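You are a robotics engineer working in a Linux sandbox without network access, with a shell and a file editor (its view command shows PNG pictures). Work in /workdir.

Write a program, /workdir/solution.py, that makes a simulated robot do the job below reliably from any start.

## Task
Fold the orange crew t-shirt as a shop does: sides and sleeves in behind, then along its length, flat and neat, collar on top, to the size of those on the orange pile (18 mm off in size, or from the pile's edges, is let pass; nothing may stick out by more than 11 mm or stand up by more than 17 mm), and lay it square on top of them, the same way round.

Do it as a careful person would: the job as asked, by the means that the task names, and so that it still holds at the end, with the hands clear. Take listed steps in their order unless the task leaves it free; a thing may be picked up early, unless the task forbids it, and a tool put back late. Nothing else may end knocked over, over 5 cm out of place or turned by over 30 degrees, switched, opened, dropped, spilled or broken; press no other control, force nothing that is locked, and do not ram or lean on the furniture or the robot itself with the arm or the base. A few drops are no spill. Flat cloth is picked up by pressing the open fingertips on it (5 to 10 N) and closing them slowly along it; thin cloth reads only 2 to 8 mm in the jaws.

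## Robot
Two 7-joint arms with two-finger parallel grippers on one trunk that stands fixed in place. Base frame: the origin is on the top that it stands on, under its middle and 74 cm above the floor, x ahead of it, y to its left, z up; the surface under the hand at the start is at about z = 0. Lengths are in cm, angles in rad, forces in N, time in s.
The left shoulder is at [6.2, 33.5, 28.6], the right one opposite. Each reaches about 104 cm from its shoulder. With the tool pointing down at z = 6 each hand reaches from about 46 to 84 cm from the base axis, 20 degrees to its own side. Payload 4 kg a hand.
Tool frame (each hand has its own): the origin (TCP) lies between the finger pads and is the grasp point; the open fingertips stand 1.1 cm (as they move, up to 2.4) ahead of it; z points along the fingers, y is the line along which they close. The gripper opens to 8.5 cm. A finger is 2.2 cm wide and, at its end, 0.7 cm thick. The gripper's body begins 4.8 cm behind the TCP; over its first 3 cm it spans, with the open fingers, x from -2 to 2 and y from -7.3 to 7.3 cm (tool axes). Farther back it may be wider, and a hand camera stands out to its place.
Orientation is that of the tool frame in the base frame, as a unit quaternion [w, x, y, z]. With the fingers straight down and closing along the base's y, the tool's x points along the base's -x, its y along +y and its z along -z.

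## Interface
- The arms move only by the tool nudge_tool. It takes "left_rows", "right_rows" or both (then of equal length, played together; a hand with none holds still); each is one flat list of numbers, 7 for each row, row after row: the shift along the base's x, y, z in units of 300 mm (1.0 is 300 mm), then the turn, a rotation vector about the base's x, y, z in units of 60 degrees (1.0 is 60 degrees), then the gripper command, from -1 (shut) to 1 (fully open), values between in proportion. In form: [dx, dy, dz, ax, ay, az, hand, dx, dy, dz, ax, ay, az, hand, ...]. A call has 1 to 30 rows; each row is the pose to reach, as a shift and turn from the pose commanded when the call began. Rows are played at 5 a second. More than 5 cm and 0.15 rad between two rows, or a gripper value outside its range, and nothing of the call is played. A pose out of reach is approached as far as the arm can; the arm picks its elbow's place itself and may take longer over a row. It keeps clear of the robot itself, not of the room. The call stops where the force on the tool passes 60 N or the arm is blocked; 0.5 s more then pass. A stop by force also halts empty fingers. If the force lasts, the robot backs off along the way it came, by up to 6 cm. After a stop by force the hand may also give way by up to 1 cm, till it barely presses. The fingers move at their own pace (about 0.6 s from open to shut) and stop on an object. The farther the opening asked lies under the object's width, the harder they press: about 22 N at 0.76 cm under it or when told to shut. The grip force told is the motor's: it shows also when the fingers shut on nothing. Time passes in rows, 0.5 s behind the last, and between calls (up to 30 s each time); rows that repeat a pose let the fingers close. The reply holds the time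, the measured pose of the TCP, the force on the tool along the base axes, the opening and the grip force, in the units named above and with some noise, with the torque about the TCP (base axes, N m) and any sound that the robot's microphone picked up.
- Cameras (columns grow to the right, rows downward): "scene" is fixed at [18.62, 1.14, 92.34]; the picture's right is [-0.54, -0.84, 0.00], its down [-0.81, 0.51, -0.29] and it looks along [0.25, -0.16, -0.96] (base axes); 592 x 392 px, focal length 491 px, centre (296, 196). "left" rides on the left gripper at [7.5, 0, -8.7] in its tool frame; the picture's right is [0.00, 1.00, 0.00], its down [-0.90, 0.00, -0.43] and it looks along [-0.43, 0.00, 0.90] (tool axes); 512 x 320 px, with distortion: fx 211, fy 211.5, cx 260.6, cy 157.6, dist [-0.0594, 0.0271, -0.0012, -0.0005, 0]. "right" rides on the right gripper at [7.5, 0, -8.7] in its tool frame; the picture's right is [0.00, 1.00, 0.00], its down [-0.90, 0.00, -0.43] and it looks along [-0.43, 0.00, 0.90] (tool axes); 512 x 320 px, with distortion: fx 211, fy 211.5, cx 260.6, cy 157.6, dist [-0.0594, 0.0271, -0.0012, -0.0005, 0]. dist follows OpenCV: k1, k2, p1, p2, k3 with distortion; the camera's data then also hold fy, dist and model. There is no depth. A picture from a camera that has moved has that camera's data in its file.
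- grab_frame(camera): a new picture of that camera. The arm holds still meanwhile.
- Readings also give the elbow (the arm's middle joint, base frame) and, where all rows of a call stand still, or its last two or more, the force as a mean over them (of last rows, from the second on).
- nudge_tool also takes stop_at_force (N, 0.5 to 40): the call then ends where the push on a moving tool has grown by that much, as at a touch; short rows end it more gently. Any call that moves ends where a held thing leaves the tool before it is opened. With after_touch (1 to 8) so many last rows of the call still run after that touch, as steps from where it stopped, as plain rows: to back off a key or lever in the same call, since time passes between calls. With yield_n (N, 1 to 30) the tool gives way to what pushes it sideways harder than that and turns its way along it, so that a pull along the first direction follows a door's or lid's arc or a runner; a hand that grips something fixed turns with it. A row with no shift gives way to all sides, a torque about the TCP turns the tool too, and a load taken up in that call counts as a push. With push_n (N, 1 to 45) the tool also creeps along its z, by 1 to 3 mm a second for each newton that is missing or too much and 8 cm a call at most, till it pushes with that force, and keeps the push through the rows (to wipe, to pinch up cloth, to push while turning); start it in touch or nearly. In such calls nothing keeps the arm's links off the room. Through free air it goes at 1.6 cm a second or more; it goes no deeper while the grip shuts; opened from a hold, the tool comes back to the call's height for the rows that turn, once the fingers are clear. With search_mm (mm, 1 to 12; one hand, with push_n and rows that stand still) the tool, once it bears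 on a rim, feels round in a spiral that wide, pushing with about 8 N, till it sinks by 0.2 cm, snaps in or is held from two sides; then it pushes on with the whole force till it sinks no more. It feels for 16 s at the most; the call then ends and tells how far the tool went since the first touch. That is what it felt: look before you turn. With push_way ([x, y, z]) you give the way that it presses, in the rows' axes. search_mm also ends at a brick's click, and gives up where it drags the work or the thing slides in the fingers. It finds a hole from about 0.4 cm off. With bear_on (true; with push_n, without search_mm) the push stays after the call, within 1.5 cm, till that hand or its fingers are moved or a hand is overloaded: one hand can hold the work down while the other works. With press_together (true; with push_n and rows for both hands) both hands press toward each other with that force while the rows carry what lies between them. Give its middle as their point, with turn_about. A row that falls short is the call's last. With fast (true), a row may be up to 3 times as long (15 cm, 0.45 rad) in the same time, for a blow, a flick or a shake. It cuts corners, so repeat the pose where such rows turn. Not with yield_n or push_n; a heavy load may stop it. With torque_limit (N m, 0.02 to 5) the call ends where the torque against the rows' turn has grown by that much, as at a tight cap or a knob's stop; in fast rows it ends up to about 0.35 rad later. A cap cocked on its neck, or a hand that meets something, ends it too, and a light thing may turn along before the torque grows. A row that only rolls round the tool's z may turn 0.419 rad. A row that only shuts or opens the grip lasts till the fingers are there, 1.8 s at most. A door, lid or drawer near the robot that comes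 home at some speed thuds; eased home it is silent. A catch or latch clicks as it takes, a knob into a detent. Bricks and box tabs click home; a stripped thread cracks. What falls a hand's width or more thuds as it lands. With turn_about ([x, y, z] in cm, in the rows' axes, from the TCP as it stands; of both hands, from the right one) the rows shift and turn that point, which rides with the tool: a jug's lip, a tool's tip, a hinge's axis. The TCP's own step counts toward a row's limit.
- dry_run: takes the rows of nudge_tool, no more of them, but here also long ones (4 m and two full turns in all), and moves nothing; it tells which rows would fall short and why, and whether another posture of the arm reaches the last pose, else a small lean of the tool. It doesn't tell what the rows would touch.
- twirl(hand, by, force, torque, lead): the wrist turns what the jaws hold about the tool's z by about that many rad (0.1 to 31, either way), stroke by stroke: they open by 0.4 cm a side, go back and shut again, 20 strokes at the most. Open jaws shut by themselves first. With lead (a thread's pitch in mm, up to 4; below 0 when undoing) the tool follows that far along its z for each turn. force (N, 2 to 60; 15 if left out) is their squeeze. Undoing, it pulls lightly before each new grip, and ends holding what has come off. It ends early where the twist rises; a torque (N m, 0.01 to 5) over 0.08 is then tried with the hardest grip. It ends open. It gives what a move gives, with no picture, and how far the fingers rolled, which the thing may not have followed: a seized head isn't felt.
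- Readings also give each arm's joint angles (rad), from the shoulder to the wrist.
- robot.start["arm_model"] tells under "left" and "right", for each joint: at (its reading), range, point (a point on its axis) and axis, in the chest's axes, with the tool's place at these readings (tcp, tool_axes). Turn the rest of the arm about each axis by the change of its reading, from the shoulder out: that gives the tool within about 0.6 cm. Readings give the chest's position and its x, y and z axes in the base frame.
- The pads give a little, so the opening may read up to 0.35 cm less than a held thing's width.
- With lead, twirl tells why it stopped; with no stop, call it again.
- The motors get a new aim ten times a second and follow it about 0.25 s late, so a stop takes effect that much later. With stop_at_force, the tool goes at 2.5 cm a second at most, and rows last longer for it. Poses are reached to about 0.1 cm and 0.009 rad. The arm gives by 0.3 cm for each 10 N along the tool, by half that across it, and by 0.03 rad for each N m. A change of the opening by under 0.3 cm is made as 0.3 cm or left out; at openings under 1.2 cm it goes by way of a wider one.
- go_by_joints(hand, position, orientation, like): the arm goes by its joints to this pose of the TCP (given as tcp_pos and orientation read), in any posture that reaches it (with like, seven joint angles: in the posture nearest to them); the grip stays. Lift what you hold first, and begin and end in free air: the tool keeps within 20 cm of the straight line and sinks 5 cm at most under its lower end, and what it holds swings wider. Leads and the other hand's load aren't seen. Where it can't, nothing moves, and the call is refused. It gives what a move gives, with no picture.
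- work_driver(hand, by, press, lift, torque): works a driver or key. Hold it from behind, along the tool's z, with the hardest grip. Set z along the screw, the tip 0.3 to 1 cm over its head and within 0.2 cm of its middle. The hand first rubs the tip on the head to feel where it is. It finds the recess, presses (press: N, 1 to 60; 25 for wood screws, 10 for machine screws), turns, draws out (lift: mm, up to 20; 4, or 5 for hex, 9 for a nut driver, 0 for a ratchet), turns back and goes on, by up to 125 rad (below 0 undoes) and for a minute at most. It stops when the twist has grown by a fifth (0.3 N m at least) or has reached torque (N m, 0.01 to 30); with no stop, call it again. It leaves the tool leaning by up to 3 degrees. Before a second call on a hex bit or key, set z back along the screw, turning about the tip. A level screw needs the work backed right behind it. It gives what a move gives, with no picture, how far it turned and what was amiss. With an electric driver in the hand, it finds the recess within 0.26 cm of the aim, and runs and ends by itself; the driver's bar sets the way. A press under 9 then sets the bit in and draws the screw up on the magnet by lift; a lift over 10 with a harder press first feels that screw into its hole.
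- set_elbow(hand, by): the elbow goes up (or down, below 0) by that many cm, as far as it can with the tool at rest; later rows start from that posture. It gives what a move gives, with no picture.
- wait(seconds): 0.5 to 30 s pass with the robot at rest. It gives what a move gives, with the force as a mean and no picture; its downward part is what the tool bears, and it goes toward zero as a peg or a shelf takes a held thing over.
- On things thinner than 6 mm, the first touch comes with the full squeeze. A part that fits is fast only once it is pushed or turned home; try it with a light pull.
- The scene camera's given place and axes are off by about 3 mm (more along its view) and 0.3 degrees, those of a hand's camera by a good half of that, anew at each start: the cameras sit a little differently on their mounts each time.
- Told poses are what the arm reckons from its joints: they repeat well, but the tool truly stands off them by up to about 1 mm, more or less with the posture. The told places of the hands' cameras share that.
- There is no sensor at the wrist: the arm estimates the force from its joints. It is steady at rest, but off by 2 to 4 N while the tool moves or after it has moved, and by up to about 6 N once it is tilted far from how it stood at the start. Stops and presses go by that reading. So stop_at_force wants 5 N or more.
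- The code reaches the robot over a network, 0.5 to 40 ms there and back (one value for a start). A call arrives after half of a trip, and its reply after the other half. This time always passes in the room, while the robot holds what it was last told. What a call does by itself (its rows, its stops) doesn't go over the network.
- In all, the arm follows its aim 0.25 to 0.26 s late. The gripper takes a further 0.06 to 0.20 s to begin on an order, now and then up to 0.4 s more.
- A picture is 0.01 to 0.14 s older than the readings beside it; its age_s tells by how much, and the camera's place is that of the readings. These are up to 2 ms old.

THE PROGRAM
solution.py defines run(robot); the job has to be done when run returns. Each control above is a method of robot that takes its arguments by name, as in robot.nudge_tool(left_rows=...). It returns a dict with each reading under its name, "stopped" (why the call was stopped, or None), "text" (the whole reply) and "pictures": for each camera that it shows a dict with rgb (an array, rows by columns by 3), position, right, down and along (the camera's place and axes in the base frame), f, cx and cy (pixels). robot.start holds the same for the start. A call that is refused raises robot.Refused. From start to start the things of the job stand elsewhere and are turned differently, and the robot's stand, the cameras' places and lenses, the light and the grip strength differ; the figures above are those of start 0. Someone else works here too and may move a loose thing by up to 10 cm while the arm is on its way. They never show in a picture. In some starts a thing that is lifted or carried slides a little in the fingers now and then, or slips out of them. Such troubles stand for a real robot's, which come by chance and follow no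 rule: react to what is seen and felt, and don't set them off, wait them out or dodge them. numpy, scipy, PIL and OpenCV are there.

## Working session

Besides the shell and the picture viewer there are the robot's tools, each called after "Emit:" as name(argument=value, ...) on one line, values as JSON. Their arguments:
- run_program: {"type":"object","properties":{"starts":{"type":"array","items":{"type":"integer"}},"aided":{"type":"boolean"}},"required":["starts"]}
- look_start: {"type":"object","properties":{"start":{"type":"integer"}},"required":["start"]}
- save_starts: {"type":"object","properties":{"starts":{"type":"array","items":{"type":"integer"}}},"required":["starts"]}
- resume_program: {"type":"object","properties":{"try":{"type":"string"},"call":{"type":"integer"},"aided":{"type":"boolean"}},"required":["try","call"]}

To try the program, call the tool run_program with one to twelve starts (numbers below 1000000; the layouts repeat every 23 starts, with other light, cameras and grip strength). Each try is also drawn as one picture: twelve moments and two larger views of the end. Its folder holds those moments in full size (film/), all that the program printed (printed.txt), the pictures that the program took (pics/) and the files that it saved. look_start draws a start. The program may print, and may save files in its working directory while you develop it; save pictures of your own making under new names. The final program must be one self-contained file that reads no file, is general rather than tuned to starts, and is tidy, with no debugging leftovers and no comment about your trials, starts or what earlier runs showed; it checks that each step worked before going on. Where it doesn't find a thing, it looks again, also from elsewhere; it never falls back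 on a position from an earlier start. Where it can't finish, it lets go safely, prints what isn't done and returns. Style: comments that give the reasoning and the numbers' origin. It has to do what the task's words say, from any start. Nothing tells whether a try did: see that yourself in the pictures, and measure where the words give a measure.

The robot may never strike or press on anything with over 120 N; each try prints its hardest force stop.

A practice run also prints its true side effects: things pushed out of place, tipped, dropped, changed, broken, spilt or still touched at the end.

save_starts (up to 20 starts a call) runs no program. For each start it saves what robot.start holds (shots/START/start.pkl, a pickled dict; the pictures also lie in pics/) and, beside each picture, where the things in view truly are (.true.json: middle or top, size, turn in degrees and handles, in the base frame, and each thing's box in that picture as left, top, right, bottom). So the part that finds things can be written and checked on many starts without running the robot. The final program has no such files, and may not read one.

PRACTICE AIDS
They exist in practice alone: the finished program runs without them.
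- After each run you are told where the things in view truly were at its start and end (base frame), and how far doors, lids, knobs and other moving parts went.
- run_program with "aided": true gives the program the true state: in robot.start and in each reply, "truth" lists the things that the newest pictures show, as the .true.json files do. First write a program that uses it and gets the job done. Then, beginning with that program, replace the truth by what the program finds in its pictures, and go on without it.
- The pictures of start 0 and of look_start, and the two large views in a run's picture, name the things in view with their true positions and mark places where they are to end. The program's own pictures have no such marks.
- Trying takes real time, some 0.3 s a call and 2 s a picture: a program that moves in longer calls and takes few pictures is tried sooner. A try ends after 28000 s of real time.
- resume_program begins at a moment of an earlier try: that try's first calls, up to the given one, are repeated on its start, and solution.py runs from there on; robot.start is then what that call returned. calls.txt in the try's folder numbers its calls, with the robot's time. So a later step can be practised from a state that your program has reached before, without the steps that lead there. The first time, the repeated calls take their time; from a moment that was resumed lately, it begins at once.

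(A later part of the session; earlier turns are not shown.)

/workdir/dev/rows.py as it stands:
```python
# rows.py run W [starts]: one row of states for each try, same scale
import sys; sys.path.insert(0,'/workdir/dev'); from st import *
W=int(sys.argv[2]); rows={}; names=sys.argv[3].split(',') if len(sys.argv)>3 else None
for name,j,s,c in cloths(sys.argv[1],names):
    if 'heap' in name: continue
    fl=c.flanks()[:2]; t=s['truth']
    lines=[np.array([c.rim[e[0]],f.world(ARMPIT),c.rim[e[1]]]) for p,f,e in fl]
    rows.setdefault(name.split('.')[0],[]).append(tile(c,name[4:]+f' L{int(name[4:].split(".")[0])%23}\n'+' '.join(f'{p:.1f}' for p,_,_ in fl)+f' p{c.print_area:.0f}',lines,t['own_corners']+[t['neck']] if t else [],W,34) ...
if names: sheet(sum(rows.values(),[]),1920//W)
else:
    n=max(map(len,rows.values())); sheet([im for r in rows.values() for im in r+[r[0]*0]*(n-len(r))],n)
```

View /workdir/dev/v.png

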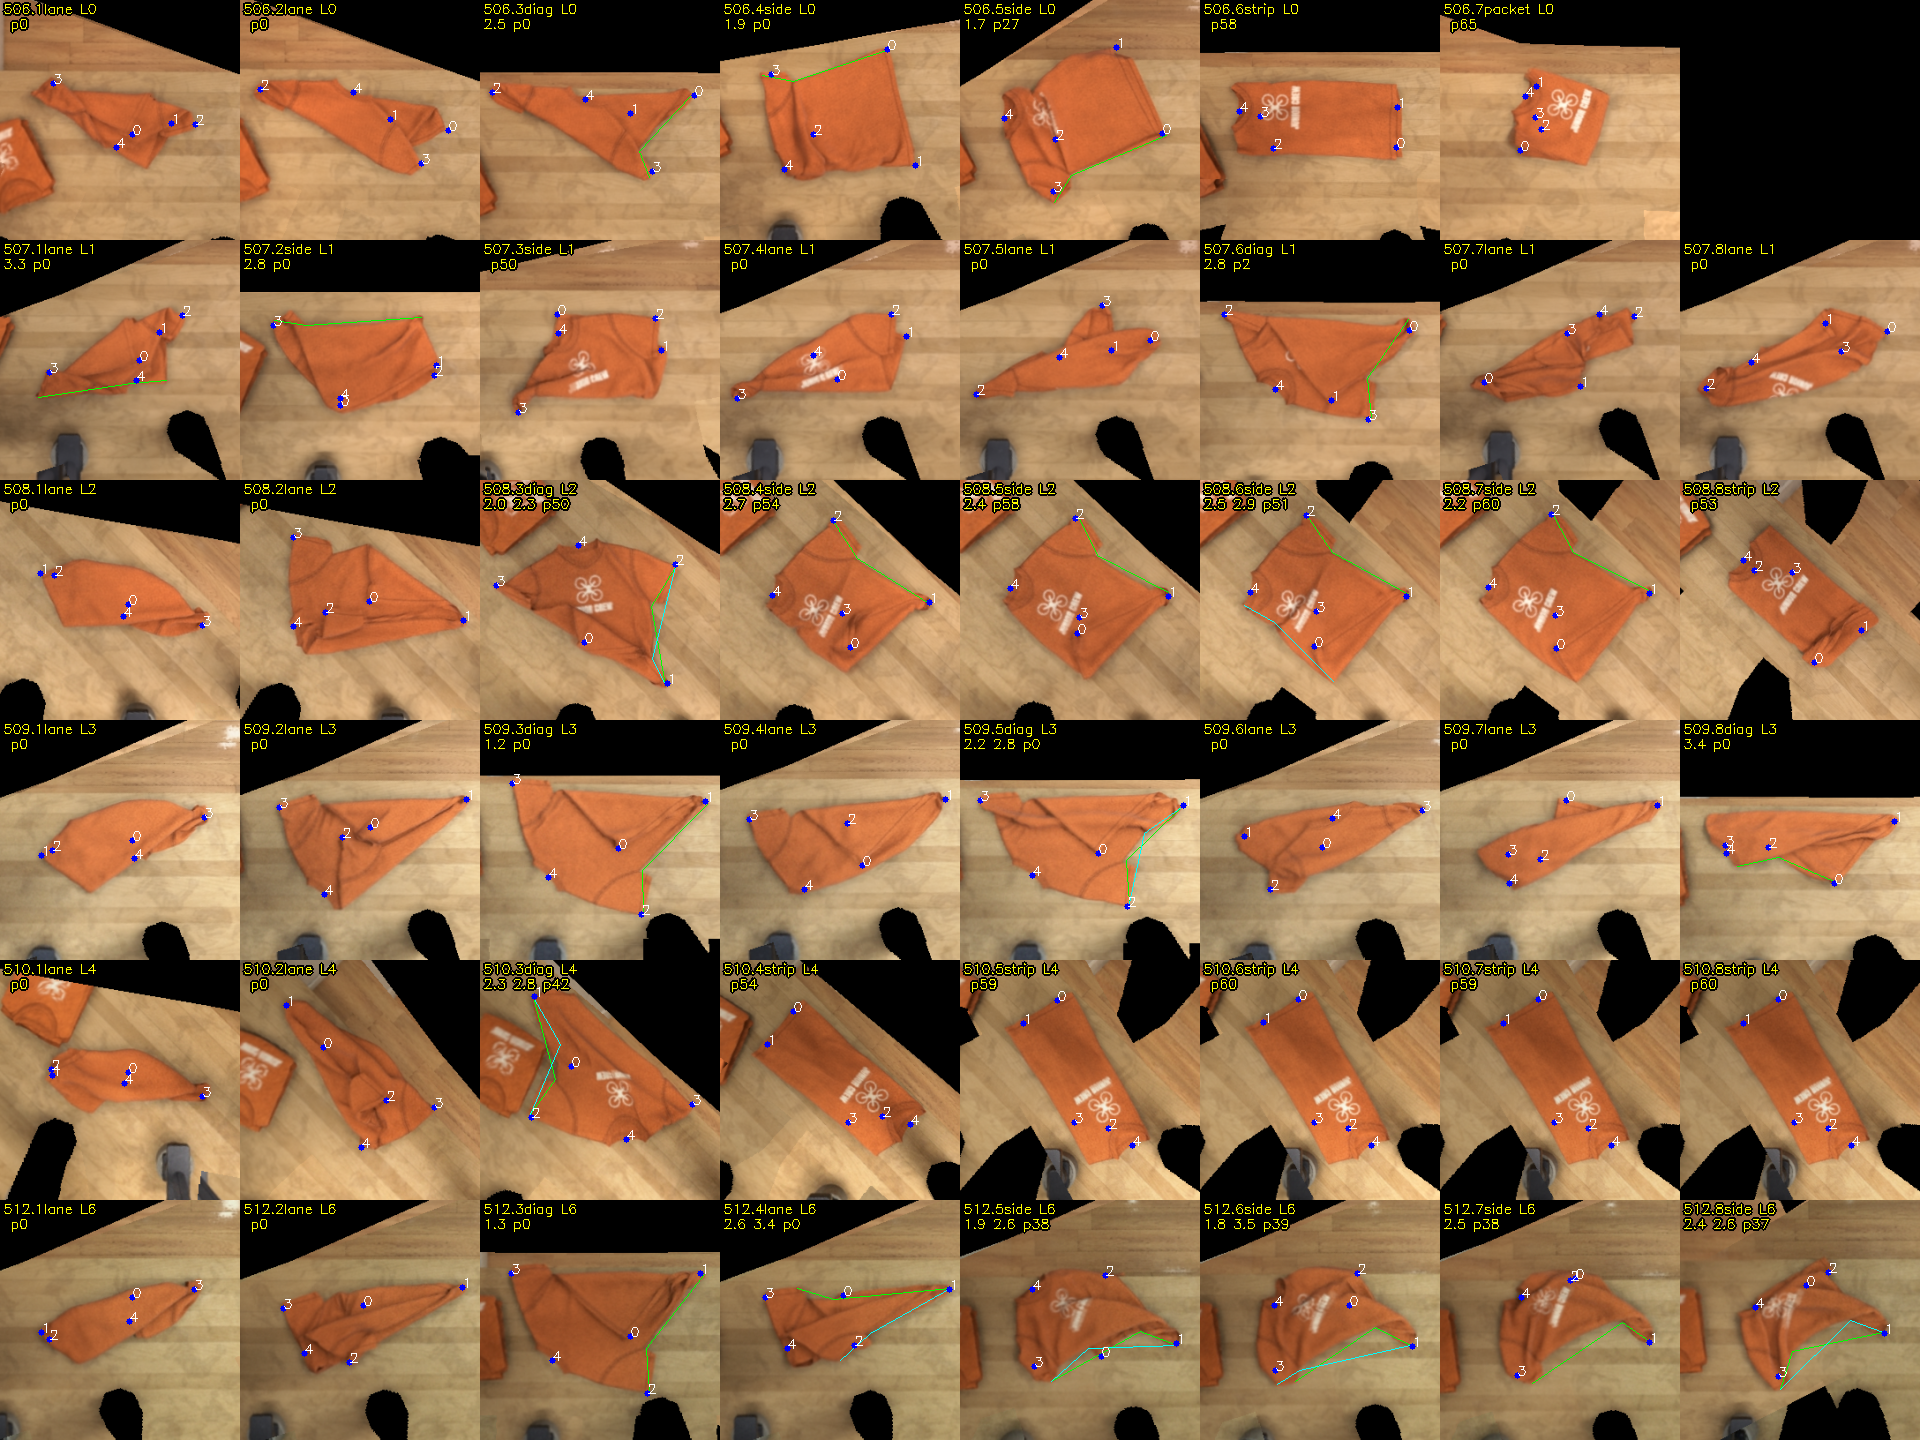

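```bash
cd /workdir && python3 dev/rows.py '061_start51[4-9],061_start52*' 240; for s in 506 508 ; do grep -E "NOTE lay|nudge" runs/061_start$s/log.txt | cut -c1-170 | sed -n '30,60p'; done | head -70
```

```text
#59 nudge  t=152.2 real=1 l:[60.0, 15.8, 14.0] F[0.5, -1.7, -1.3] o8.53 r:[60.0, -39.8, 14.0] F[-1.0, 2.4, -1.2] o8.53 
NOTE lay ('left', 'right') [48.0, -10.0] 100 10 18 0.21 0.13 0.0 cpu 60
#68 nudge  t=166.8 real=6 l:[33.4, -27.6, 2.5] F[0.1, -1.5, 4.8] o5.05 r:[56.2, -39.6, 2.4] F[-1.0, 0.7, 0.9] o4.99 
#69 nudge  t=168.3 real=11 l:[34.7, -26.0, 2.8] F[-0.9, -1.9, 4.7] o0.32 r:[55.8, -37.5, 2.7] F[-0.1, -1.1, 5.1] o0.35 
#70 nudge  t=172.1 real=30 l:[28.2, -1.8, 53.9] F[-1.1, -2.9, -0.2] o0.32 r:[32.2, -24.4, 54.0] F[0.1, 0.5, -1.8] o0.35 
#71 nudge  t=173.6 real=8 l:[28.1, -1.2, 54.0] F[-1.3, -2.5, -1.3] o0.32 r:[32.3, -25.0, 54.0] F[-0.2, 0.9, -1.0] o0.35 
#72 nudge  t=174.3 real=4 l:[28.0, -0.6, 54.0] F[0.3, -1.6, 0.1] o0.32 r:[32.5, -25.6, 54.0] F[-0.4, 0.6, -0.9] o0.35 
#73 nudge  t=175.1 real=4 l:[28.0, 0.0, 54.0] F[-2.1, -1.2, -0.5] o0.32 r:[32.6, -26.3, 54.0] F[-1.7, 0.8, -0.6] o0.35 
#74 nudge  t=175.8 real=4 l:[27.8, 0.6, 54.0] F[-1.3, -1.6, 0.3] o0.32 r:[32.7, -26.8, 54.0] F[-0.9, 1.5, -0.3] o0.35 
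#75 nudge  t=176.6 real=5 l:[27.8, 1.2, 54.1] F[-1.4, -1.4, -0.1] o0.32 r:[32.8, -27.4, 54.0] F[-0.5, 1.1, -0.5] o0.35 
#76 nudge  t=177.3 real=4 l:[27.7, 1.8, 54.0] F[0.8, -0.8, 1.2] o0.32 r:[32.8, -28.0, 54.0] F[-0.3, 1.3, -0.4] o0.35 
#77 nudge  t=178.0 real=4 l:[27.5, 2.4, 54.0] F[0.1, -1.8, -0.3] o0.32 r:[33.0, -28.6, 54.0] F[-0.4, 1.5, -1.0] o0.35 
#78 nudge  t=178.9 real=6 l:[27.5, 2.9, 54.0] F[0.8, -2.6, -0.3] o0.32 r:[33.1, -29.2, 54.0] F[-0.3, 2.3, -2.2] o0.35 
#79 nudge  t=179.8 real=6 l:[27.4, 3.5, 54.0] F[0.6, -3.0, -0.7] o0.32 r:[33.2, -29.7, 54.0] F[-0.8, 2.0, -2.2] o0.35 
#80 nudge  t=180.6 real=5 l:[27.3, 4.0, 54.0] F[-1.0, -3.9, 0.0] o0.32 r:[33.3, -30.3, 54.0] F[-0.4, 2.7, -1.2] o0.35 
#81 nudge  t=181.3 real=5 l:[27.1, 4.7, 54.0] F[-0.3, -4.6, 0.2] o0.32 r:[33.4, -30.9, 54.0] F[-0.8, 2.9, -1.2] o0.35 
#82 nudge  t=185.2 real=30 l:[45.1, 7.2, 3.3] F[-0.7, -3.3, -0.9] o0.29 r:[51.0, -27.2, 3.3] F[-1.7, 1.5, -1.4] o0.35 
#83 nudge  t=186.4 real=12 l:[46.0, 7.4, 3.7] F[-1.6, -0.7, -1.6] o4.03 r:[51.9, -27.0, 3.7] F[-2.0, 1.6, -2.3] o4.03 
#84 nudge  t=187.3 real=6 l:[48.9, 8.0, 4.8] F[1.5, -2.7, -1.0] o4.03 r:[54.9, -26.5, 4.8] F[-0.6, 1.7, -2.5] o4.03 
#85 nudge  t=188.2 real=1 l:[48.8, 8.1, 14.0] F[0.0, -2.6, -1.1] o8.47 r:[54.9, -26.5, 14.0] F[-0.7, 0.4, -2.4] o8.53 
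NOTE lay ('left', 'right') [28.0, -22.0] 120 -150 18 0.47 0.41 0.21 cpu 61
#94 nudge  t=211.8 real=6 l:[46.0, 6.5, 2.5] F[0.1, -1.7, 3.5] o5.08 r:[53.1, -28.3, 2.3] F[-0.4, 1.0, 1.5] o5.08 
#95 nudge  t=213.3 real=15 l:[44.6, 4.8, 2.8] F[-1.1, 0.7, 6.4] o0.43 r:[51.3, -27.3, 2.6] F[1.4, -0.6, 4.8] o0.23 
#96 nudge  t=217.8 real=31 l:[35.8, 0.7, 54.0] F[-2.0, -2.4, -1.3] o0.41 r:[51.4, -26.6, 54.0] F[-1.1, 0.6, -0.6] o0.23 
#97 nudge  t=219.3 real=8 l:[35.4, 1.1, 54.0] F[-2.0, -3.6, 0.1] o0.41 r:[51.8, -27.1, 54.0] F[-0.6, 1.2, -0.5] o0.23 
#98 nudge  t=220.0 real=4 l:[35.1, 1.6, 54.1] F[-0.7, -3.7, 0.8] o0.41 r:[52.0, -27.7, 54.0] F[-1.2, 1.4, -0.6] o0.23 
#99 nudge  t=220.9 real=5 l:[34.8, 2.2, 54.0] F[0.8, -3.6, 1.2] o0.41 r:[52.4, -28.2, 54.0] F[-1.2, 0.9, -0.7] o0.23 
#100 nudge  t=221.7 real=4 l:[34.5, 2.6, 53.9] F[1.6, -2.8, 0.0] o0.41 r:[52.7, -28.7, 54.0] F[-0.9, 1.6, -0.9] o0.23 
#101 nudge  t=222.4 real=5 l:[34.2, 3.2, 54.0] F[0.4, -2.6, -0.9] o0.41 r:[52.9, -29.2, 54.0] F[-1.7, 1.7, -1.6] o0.23 
#102 nudge  t=226.7 real=29 l:[18.9, -6.3, 3.3] F[-0.1, -3.3, 0.7] o0.41 r:[37.0, -37.7, 3.3] F[-1.8, 1.8, -0.6] o0.23 
#103 nudge  t=227.8 real=6 l:[18.0, -6.8, 3.7] F[-0.6, -3.4, -0.2] o4.0 r:[36.2, -38.2, 3.7] F[-1.0, 0.8, -1.5] o4.03 
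#58 nudge  t=157.7 real=4 l:[40.7, 58.5, 4.8] F[-0.8, 0.0, 2.8] o4.07 r:[12.3, 9.4, 4.8] F[-0.6, -1.1, 2.5] o4.0 
#59 nudge  t=159.5 real=2 l:[40.7, 58.6, 14.0] F[-0.6, -0.1, 1.0] o8.5 r:[12.3, 9.4, 14.0] F[0.7, -0.6, -0.5] o8.53 
NOTE lay ('left', 'right') [52.0, 8.0] 50 -40 18 0.45 0.4 0.26 cpu 64
NOTE lay ('right', 'left') [52.0, 8.0] -130 -40 18 0.38 0.33 0.19 cpu 64
#68 nudge  t=180.1 real=5 l:[50.0, 4.8, 2.3] F[1.1, 2.2, 3.9] o5.04 r:[16.9, 8.0, 2.5] F[0.6, -2.2, 6.0] o5.08 
#69 nudge  t=182.2 real=13 l:[49.3, 6.8, 2.6] F[0.7, -2.3, 6.5] o0.29 r:[18.4, 9.6, 2.8] F[-0.9, 0.2, 6.5] o0.36 
#70 nudge  t=186.4 real=30 l:[48.0, 31.2, 54.0] F[0.3, -0.8, 1.4] o0.29 r:[28.4, 7.8, 54.0] F[1.5, 3.0, -3.6] o0.36 
#71 nudge  t=187.2 real=4 l:[48.4, 31.7, 54.0] F[0.3, -1.6, 0.8] o0.29 r:[28.0, 7.4, 53.9] F[1.4, 3.2, -3.3] o0.36 
#72 nudge  t=187.9 real=4 l:[48.8, 32.2, 54.0] F[-1.2, -1.5, -1.2] o0.29 r:[27.6, 7.0, 54.0] F[1.9, 4.4, -1.1] o0.36 
#73 nudge  t=188.6 real=4 l:[49.2, 32.7, 54.0] F[-1.4, -1.3, -1.2] o0.29 r:[27.3, 6.5, 54.0] F[2.5, 3.2, -3.5] o0.36 
#74 nudge  t=189.3 real=4 l:[49.6, 33.1, 54.0] F[-1.9, -0.9, 1.0] o0.29 r:[26.9, 6.0, 54.0] F[0.4, 4.4, -2.4] o0.36 
#75 nudge  t=190.1 real=5 l:[50.0, 33.5, 54.0] F[-2.5, -1.3, 0.4] o0.29 r:[26.5, 5.6, 54.0] F[2.2, 5.3, -4.1] o0.36 
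#76 nudge  t=194.5 real=28 l:[63.4, 21.5, 3.2] F[-0.3, 1.2, 2.2] o0.29 r:[40.6, -5.6, 3.3] F[-1.3, 1.8, -1.7] o0.32 
#77 nudge  t=195.6 real=7 l:[64.1, 21.0, 3.7] F[0.0, 0.4, 1.2] o4.03 r:[41.4, -6.2, 3.7] F[-0.3, 2.2, -0.7] o4.0 
#78 nudge  t=197.1 real=4 l:[66.4, 18.9, 4.6] F[-0.6, -0.7, 1.4] o4.03 r:[43.7, -8.2, 4.8] F[0.2, 3.4, -0.8] o4.0 
#79 nudge  t=198.8 real=2 l:[66.5, 19.0, 14.0] F[1.1, 1.0, 2.9] o8.53 r:[43.7, -8.1, 14.0] F[0.6, -0.6, -1.4] o8.53 
NOTE lay ('left', 'right') [52.0, 8.0] 50 -40 18 0.34 0.3 0.26 cpu 66
#88 nudge  t=218.0 real=6 l:[63.2, 22.2, 2.3] F[-0.4, -0.6, 4.2] o5.08 r:[40.2, -4.9, 2.5] F[0.3, -1.2, 5.7] o5.04 
#89 nudge  t=220.1 real=13 l:[61.2, 21.6, 2.6] F[1.5, 1.4, 6.7] o0.29 r:[40.6, -2.8, 2.9] F[0.6, -2.0, 5.5] o0.4 
#90 nudge  t=224.0 real=26 l:[48.3, 31.6, 54.1] F[-2.1, 0.4, 1.0] o0.29 r:[28.1, 7.6, 54.0] F[1.9, 2.9, -2.1] o0.4 
#91 nudge  t=224.7 real=5 l:[48.7, 32.1, 54.1] F[-2.0, -0.7, 1.5] o0.29 r:[27.7, 7.1, 54.0] F[3.0, 4.0, -2.8] o0.4 
#92 nudge  t=225.5 real=5 l:[49.0, 32.6, 54.0] F[-0.6, -2.3, 1.3] o0.29 r:[27.4, 6.6, 54.0] F[1.4, 4.8, -2.4] o0.4 
#93 nudge  t=226.2 real=5 l:[49.4, 33.0, 54.0] F[-3.2, -1.6, 0.1] o0.29 r:[27.0, 6.2, 54.0] F[2.7, 3.4, -2.9] o0.4 
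#94 nudge  t=230.6 real=31 l:[62.8, 20.9, 3.4] F[-1.4, -0.6, 4.0] o0.29 r:[41.1, -5.0, 3.2] F[0.8, 2.0, -1.5] o0.4 
#95 nudge  t=231.8 real=6 l:[63.7, 20.3, 3.7] F[-1.7, 0.8, 4.6] o4.03 r:[42.0, -5.6, 3.8] F[1.0, -1.0, -2.3] o4.03 
#96 nudge  t=232.7 real=4 l:[65.9, 18.4, 4.8] F[0.9, 0.6, 4.4] o4.03 r:[44.2, -7.6, 4.8] F[2.2, 1.5, -1.3] o4.03 
#97 nudge  t=234.6 real=4 l:[66.0, 18.4, 14.0] F[0.8, 1.3, 1.5] o8.53 r:[44.2, -7.5, 14.0] F[0.7, -0.3, -1.8] o8.5 
NOTE lay ('left', 'right') [52.0, 8.0] 50 -40 18 0.36 0.31 0.26 cpu 67
#106 nudge  t=255.5 real=6 l:[63.2, 19.6, 2.3] F[-1.1, -0.5, 5.6] o5.04 r:[42.6, -4.2, 2.6] F[0.2, 0.8, 7.2] o5.04 
#107 nudge  t=257.5 real=16 l:[61.4, 20.3, 2.6] F[1.4, -2.1, 7.9] o0.32 r:[41.3, -2.5, 2.9] F[2.5, 0.7, 5.9] o0.43 
#108 nudge  t=262.2 real=29 l:[47.5, 30.6, 54.0] F[-0.5, 0.5, 0.2] o0.29 r:[29.0, 8.6, 54.0] F[1.5, 3.1, -3.1] o0.4 
```

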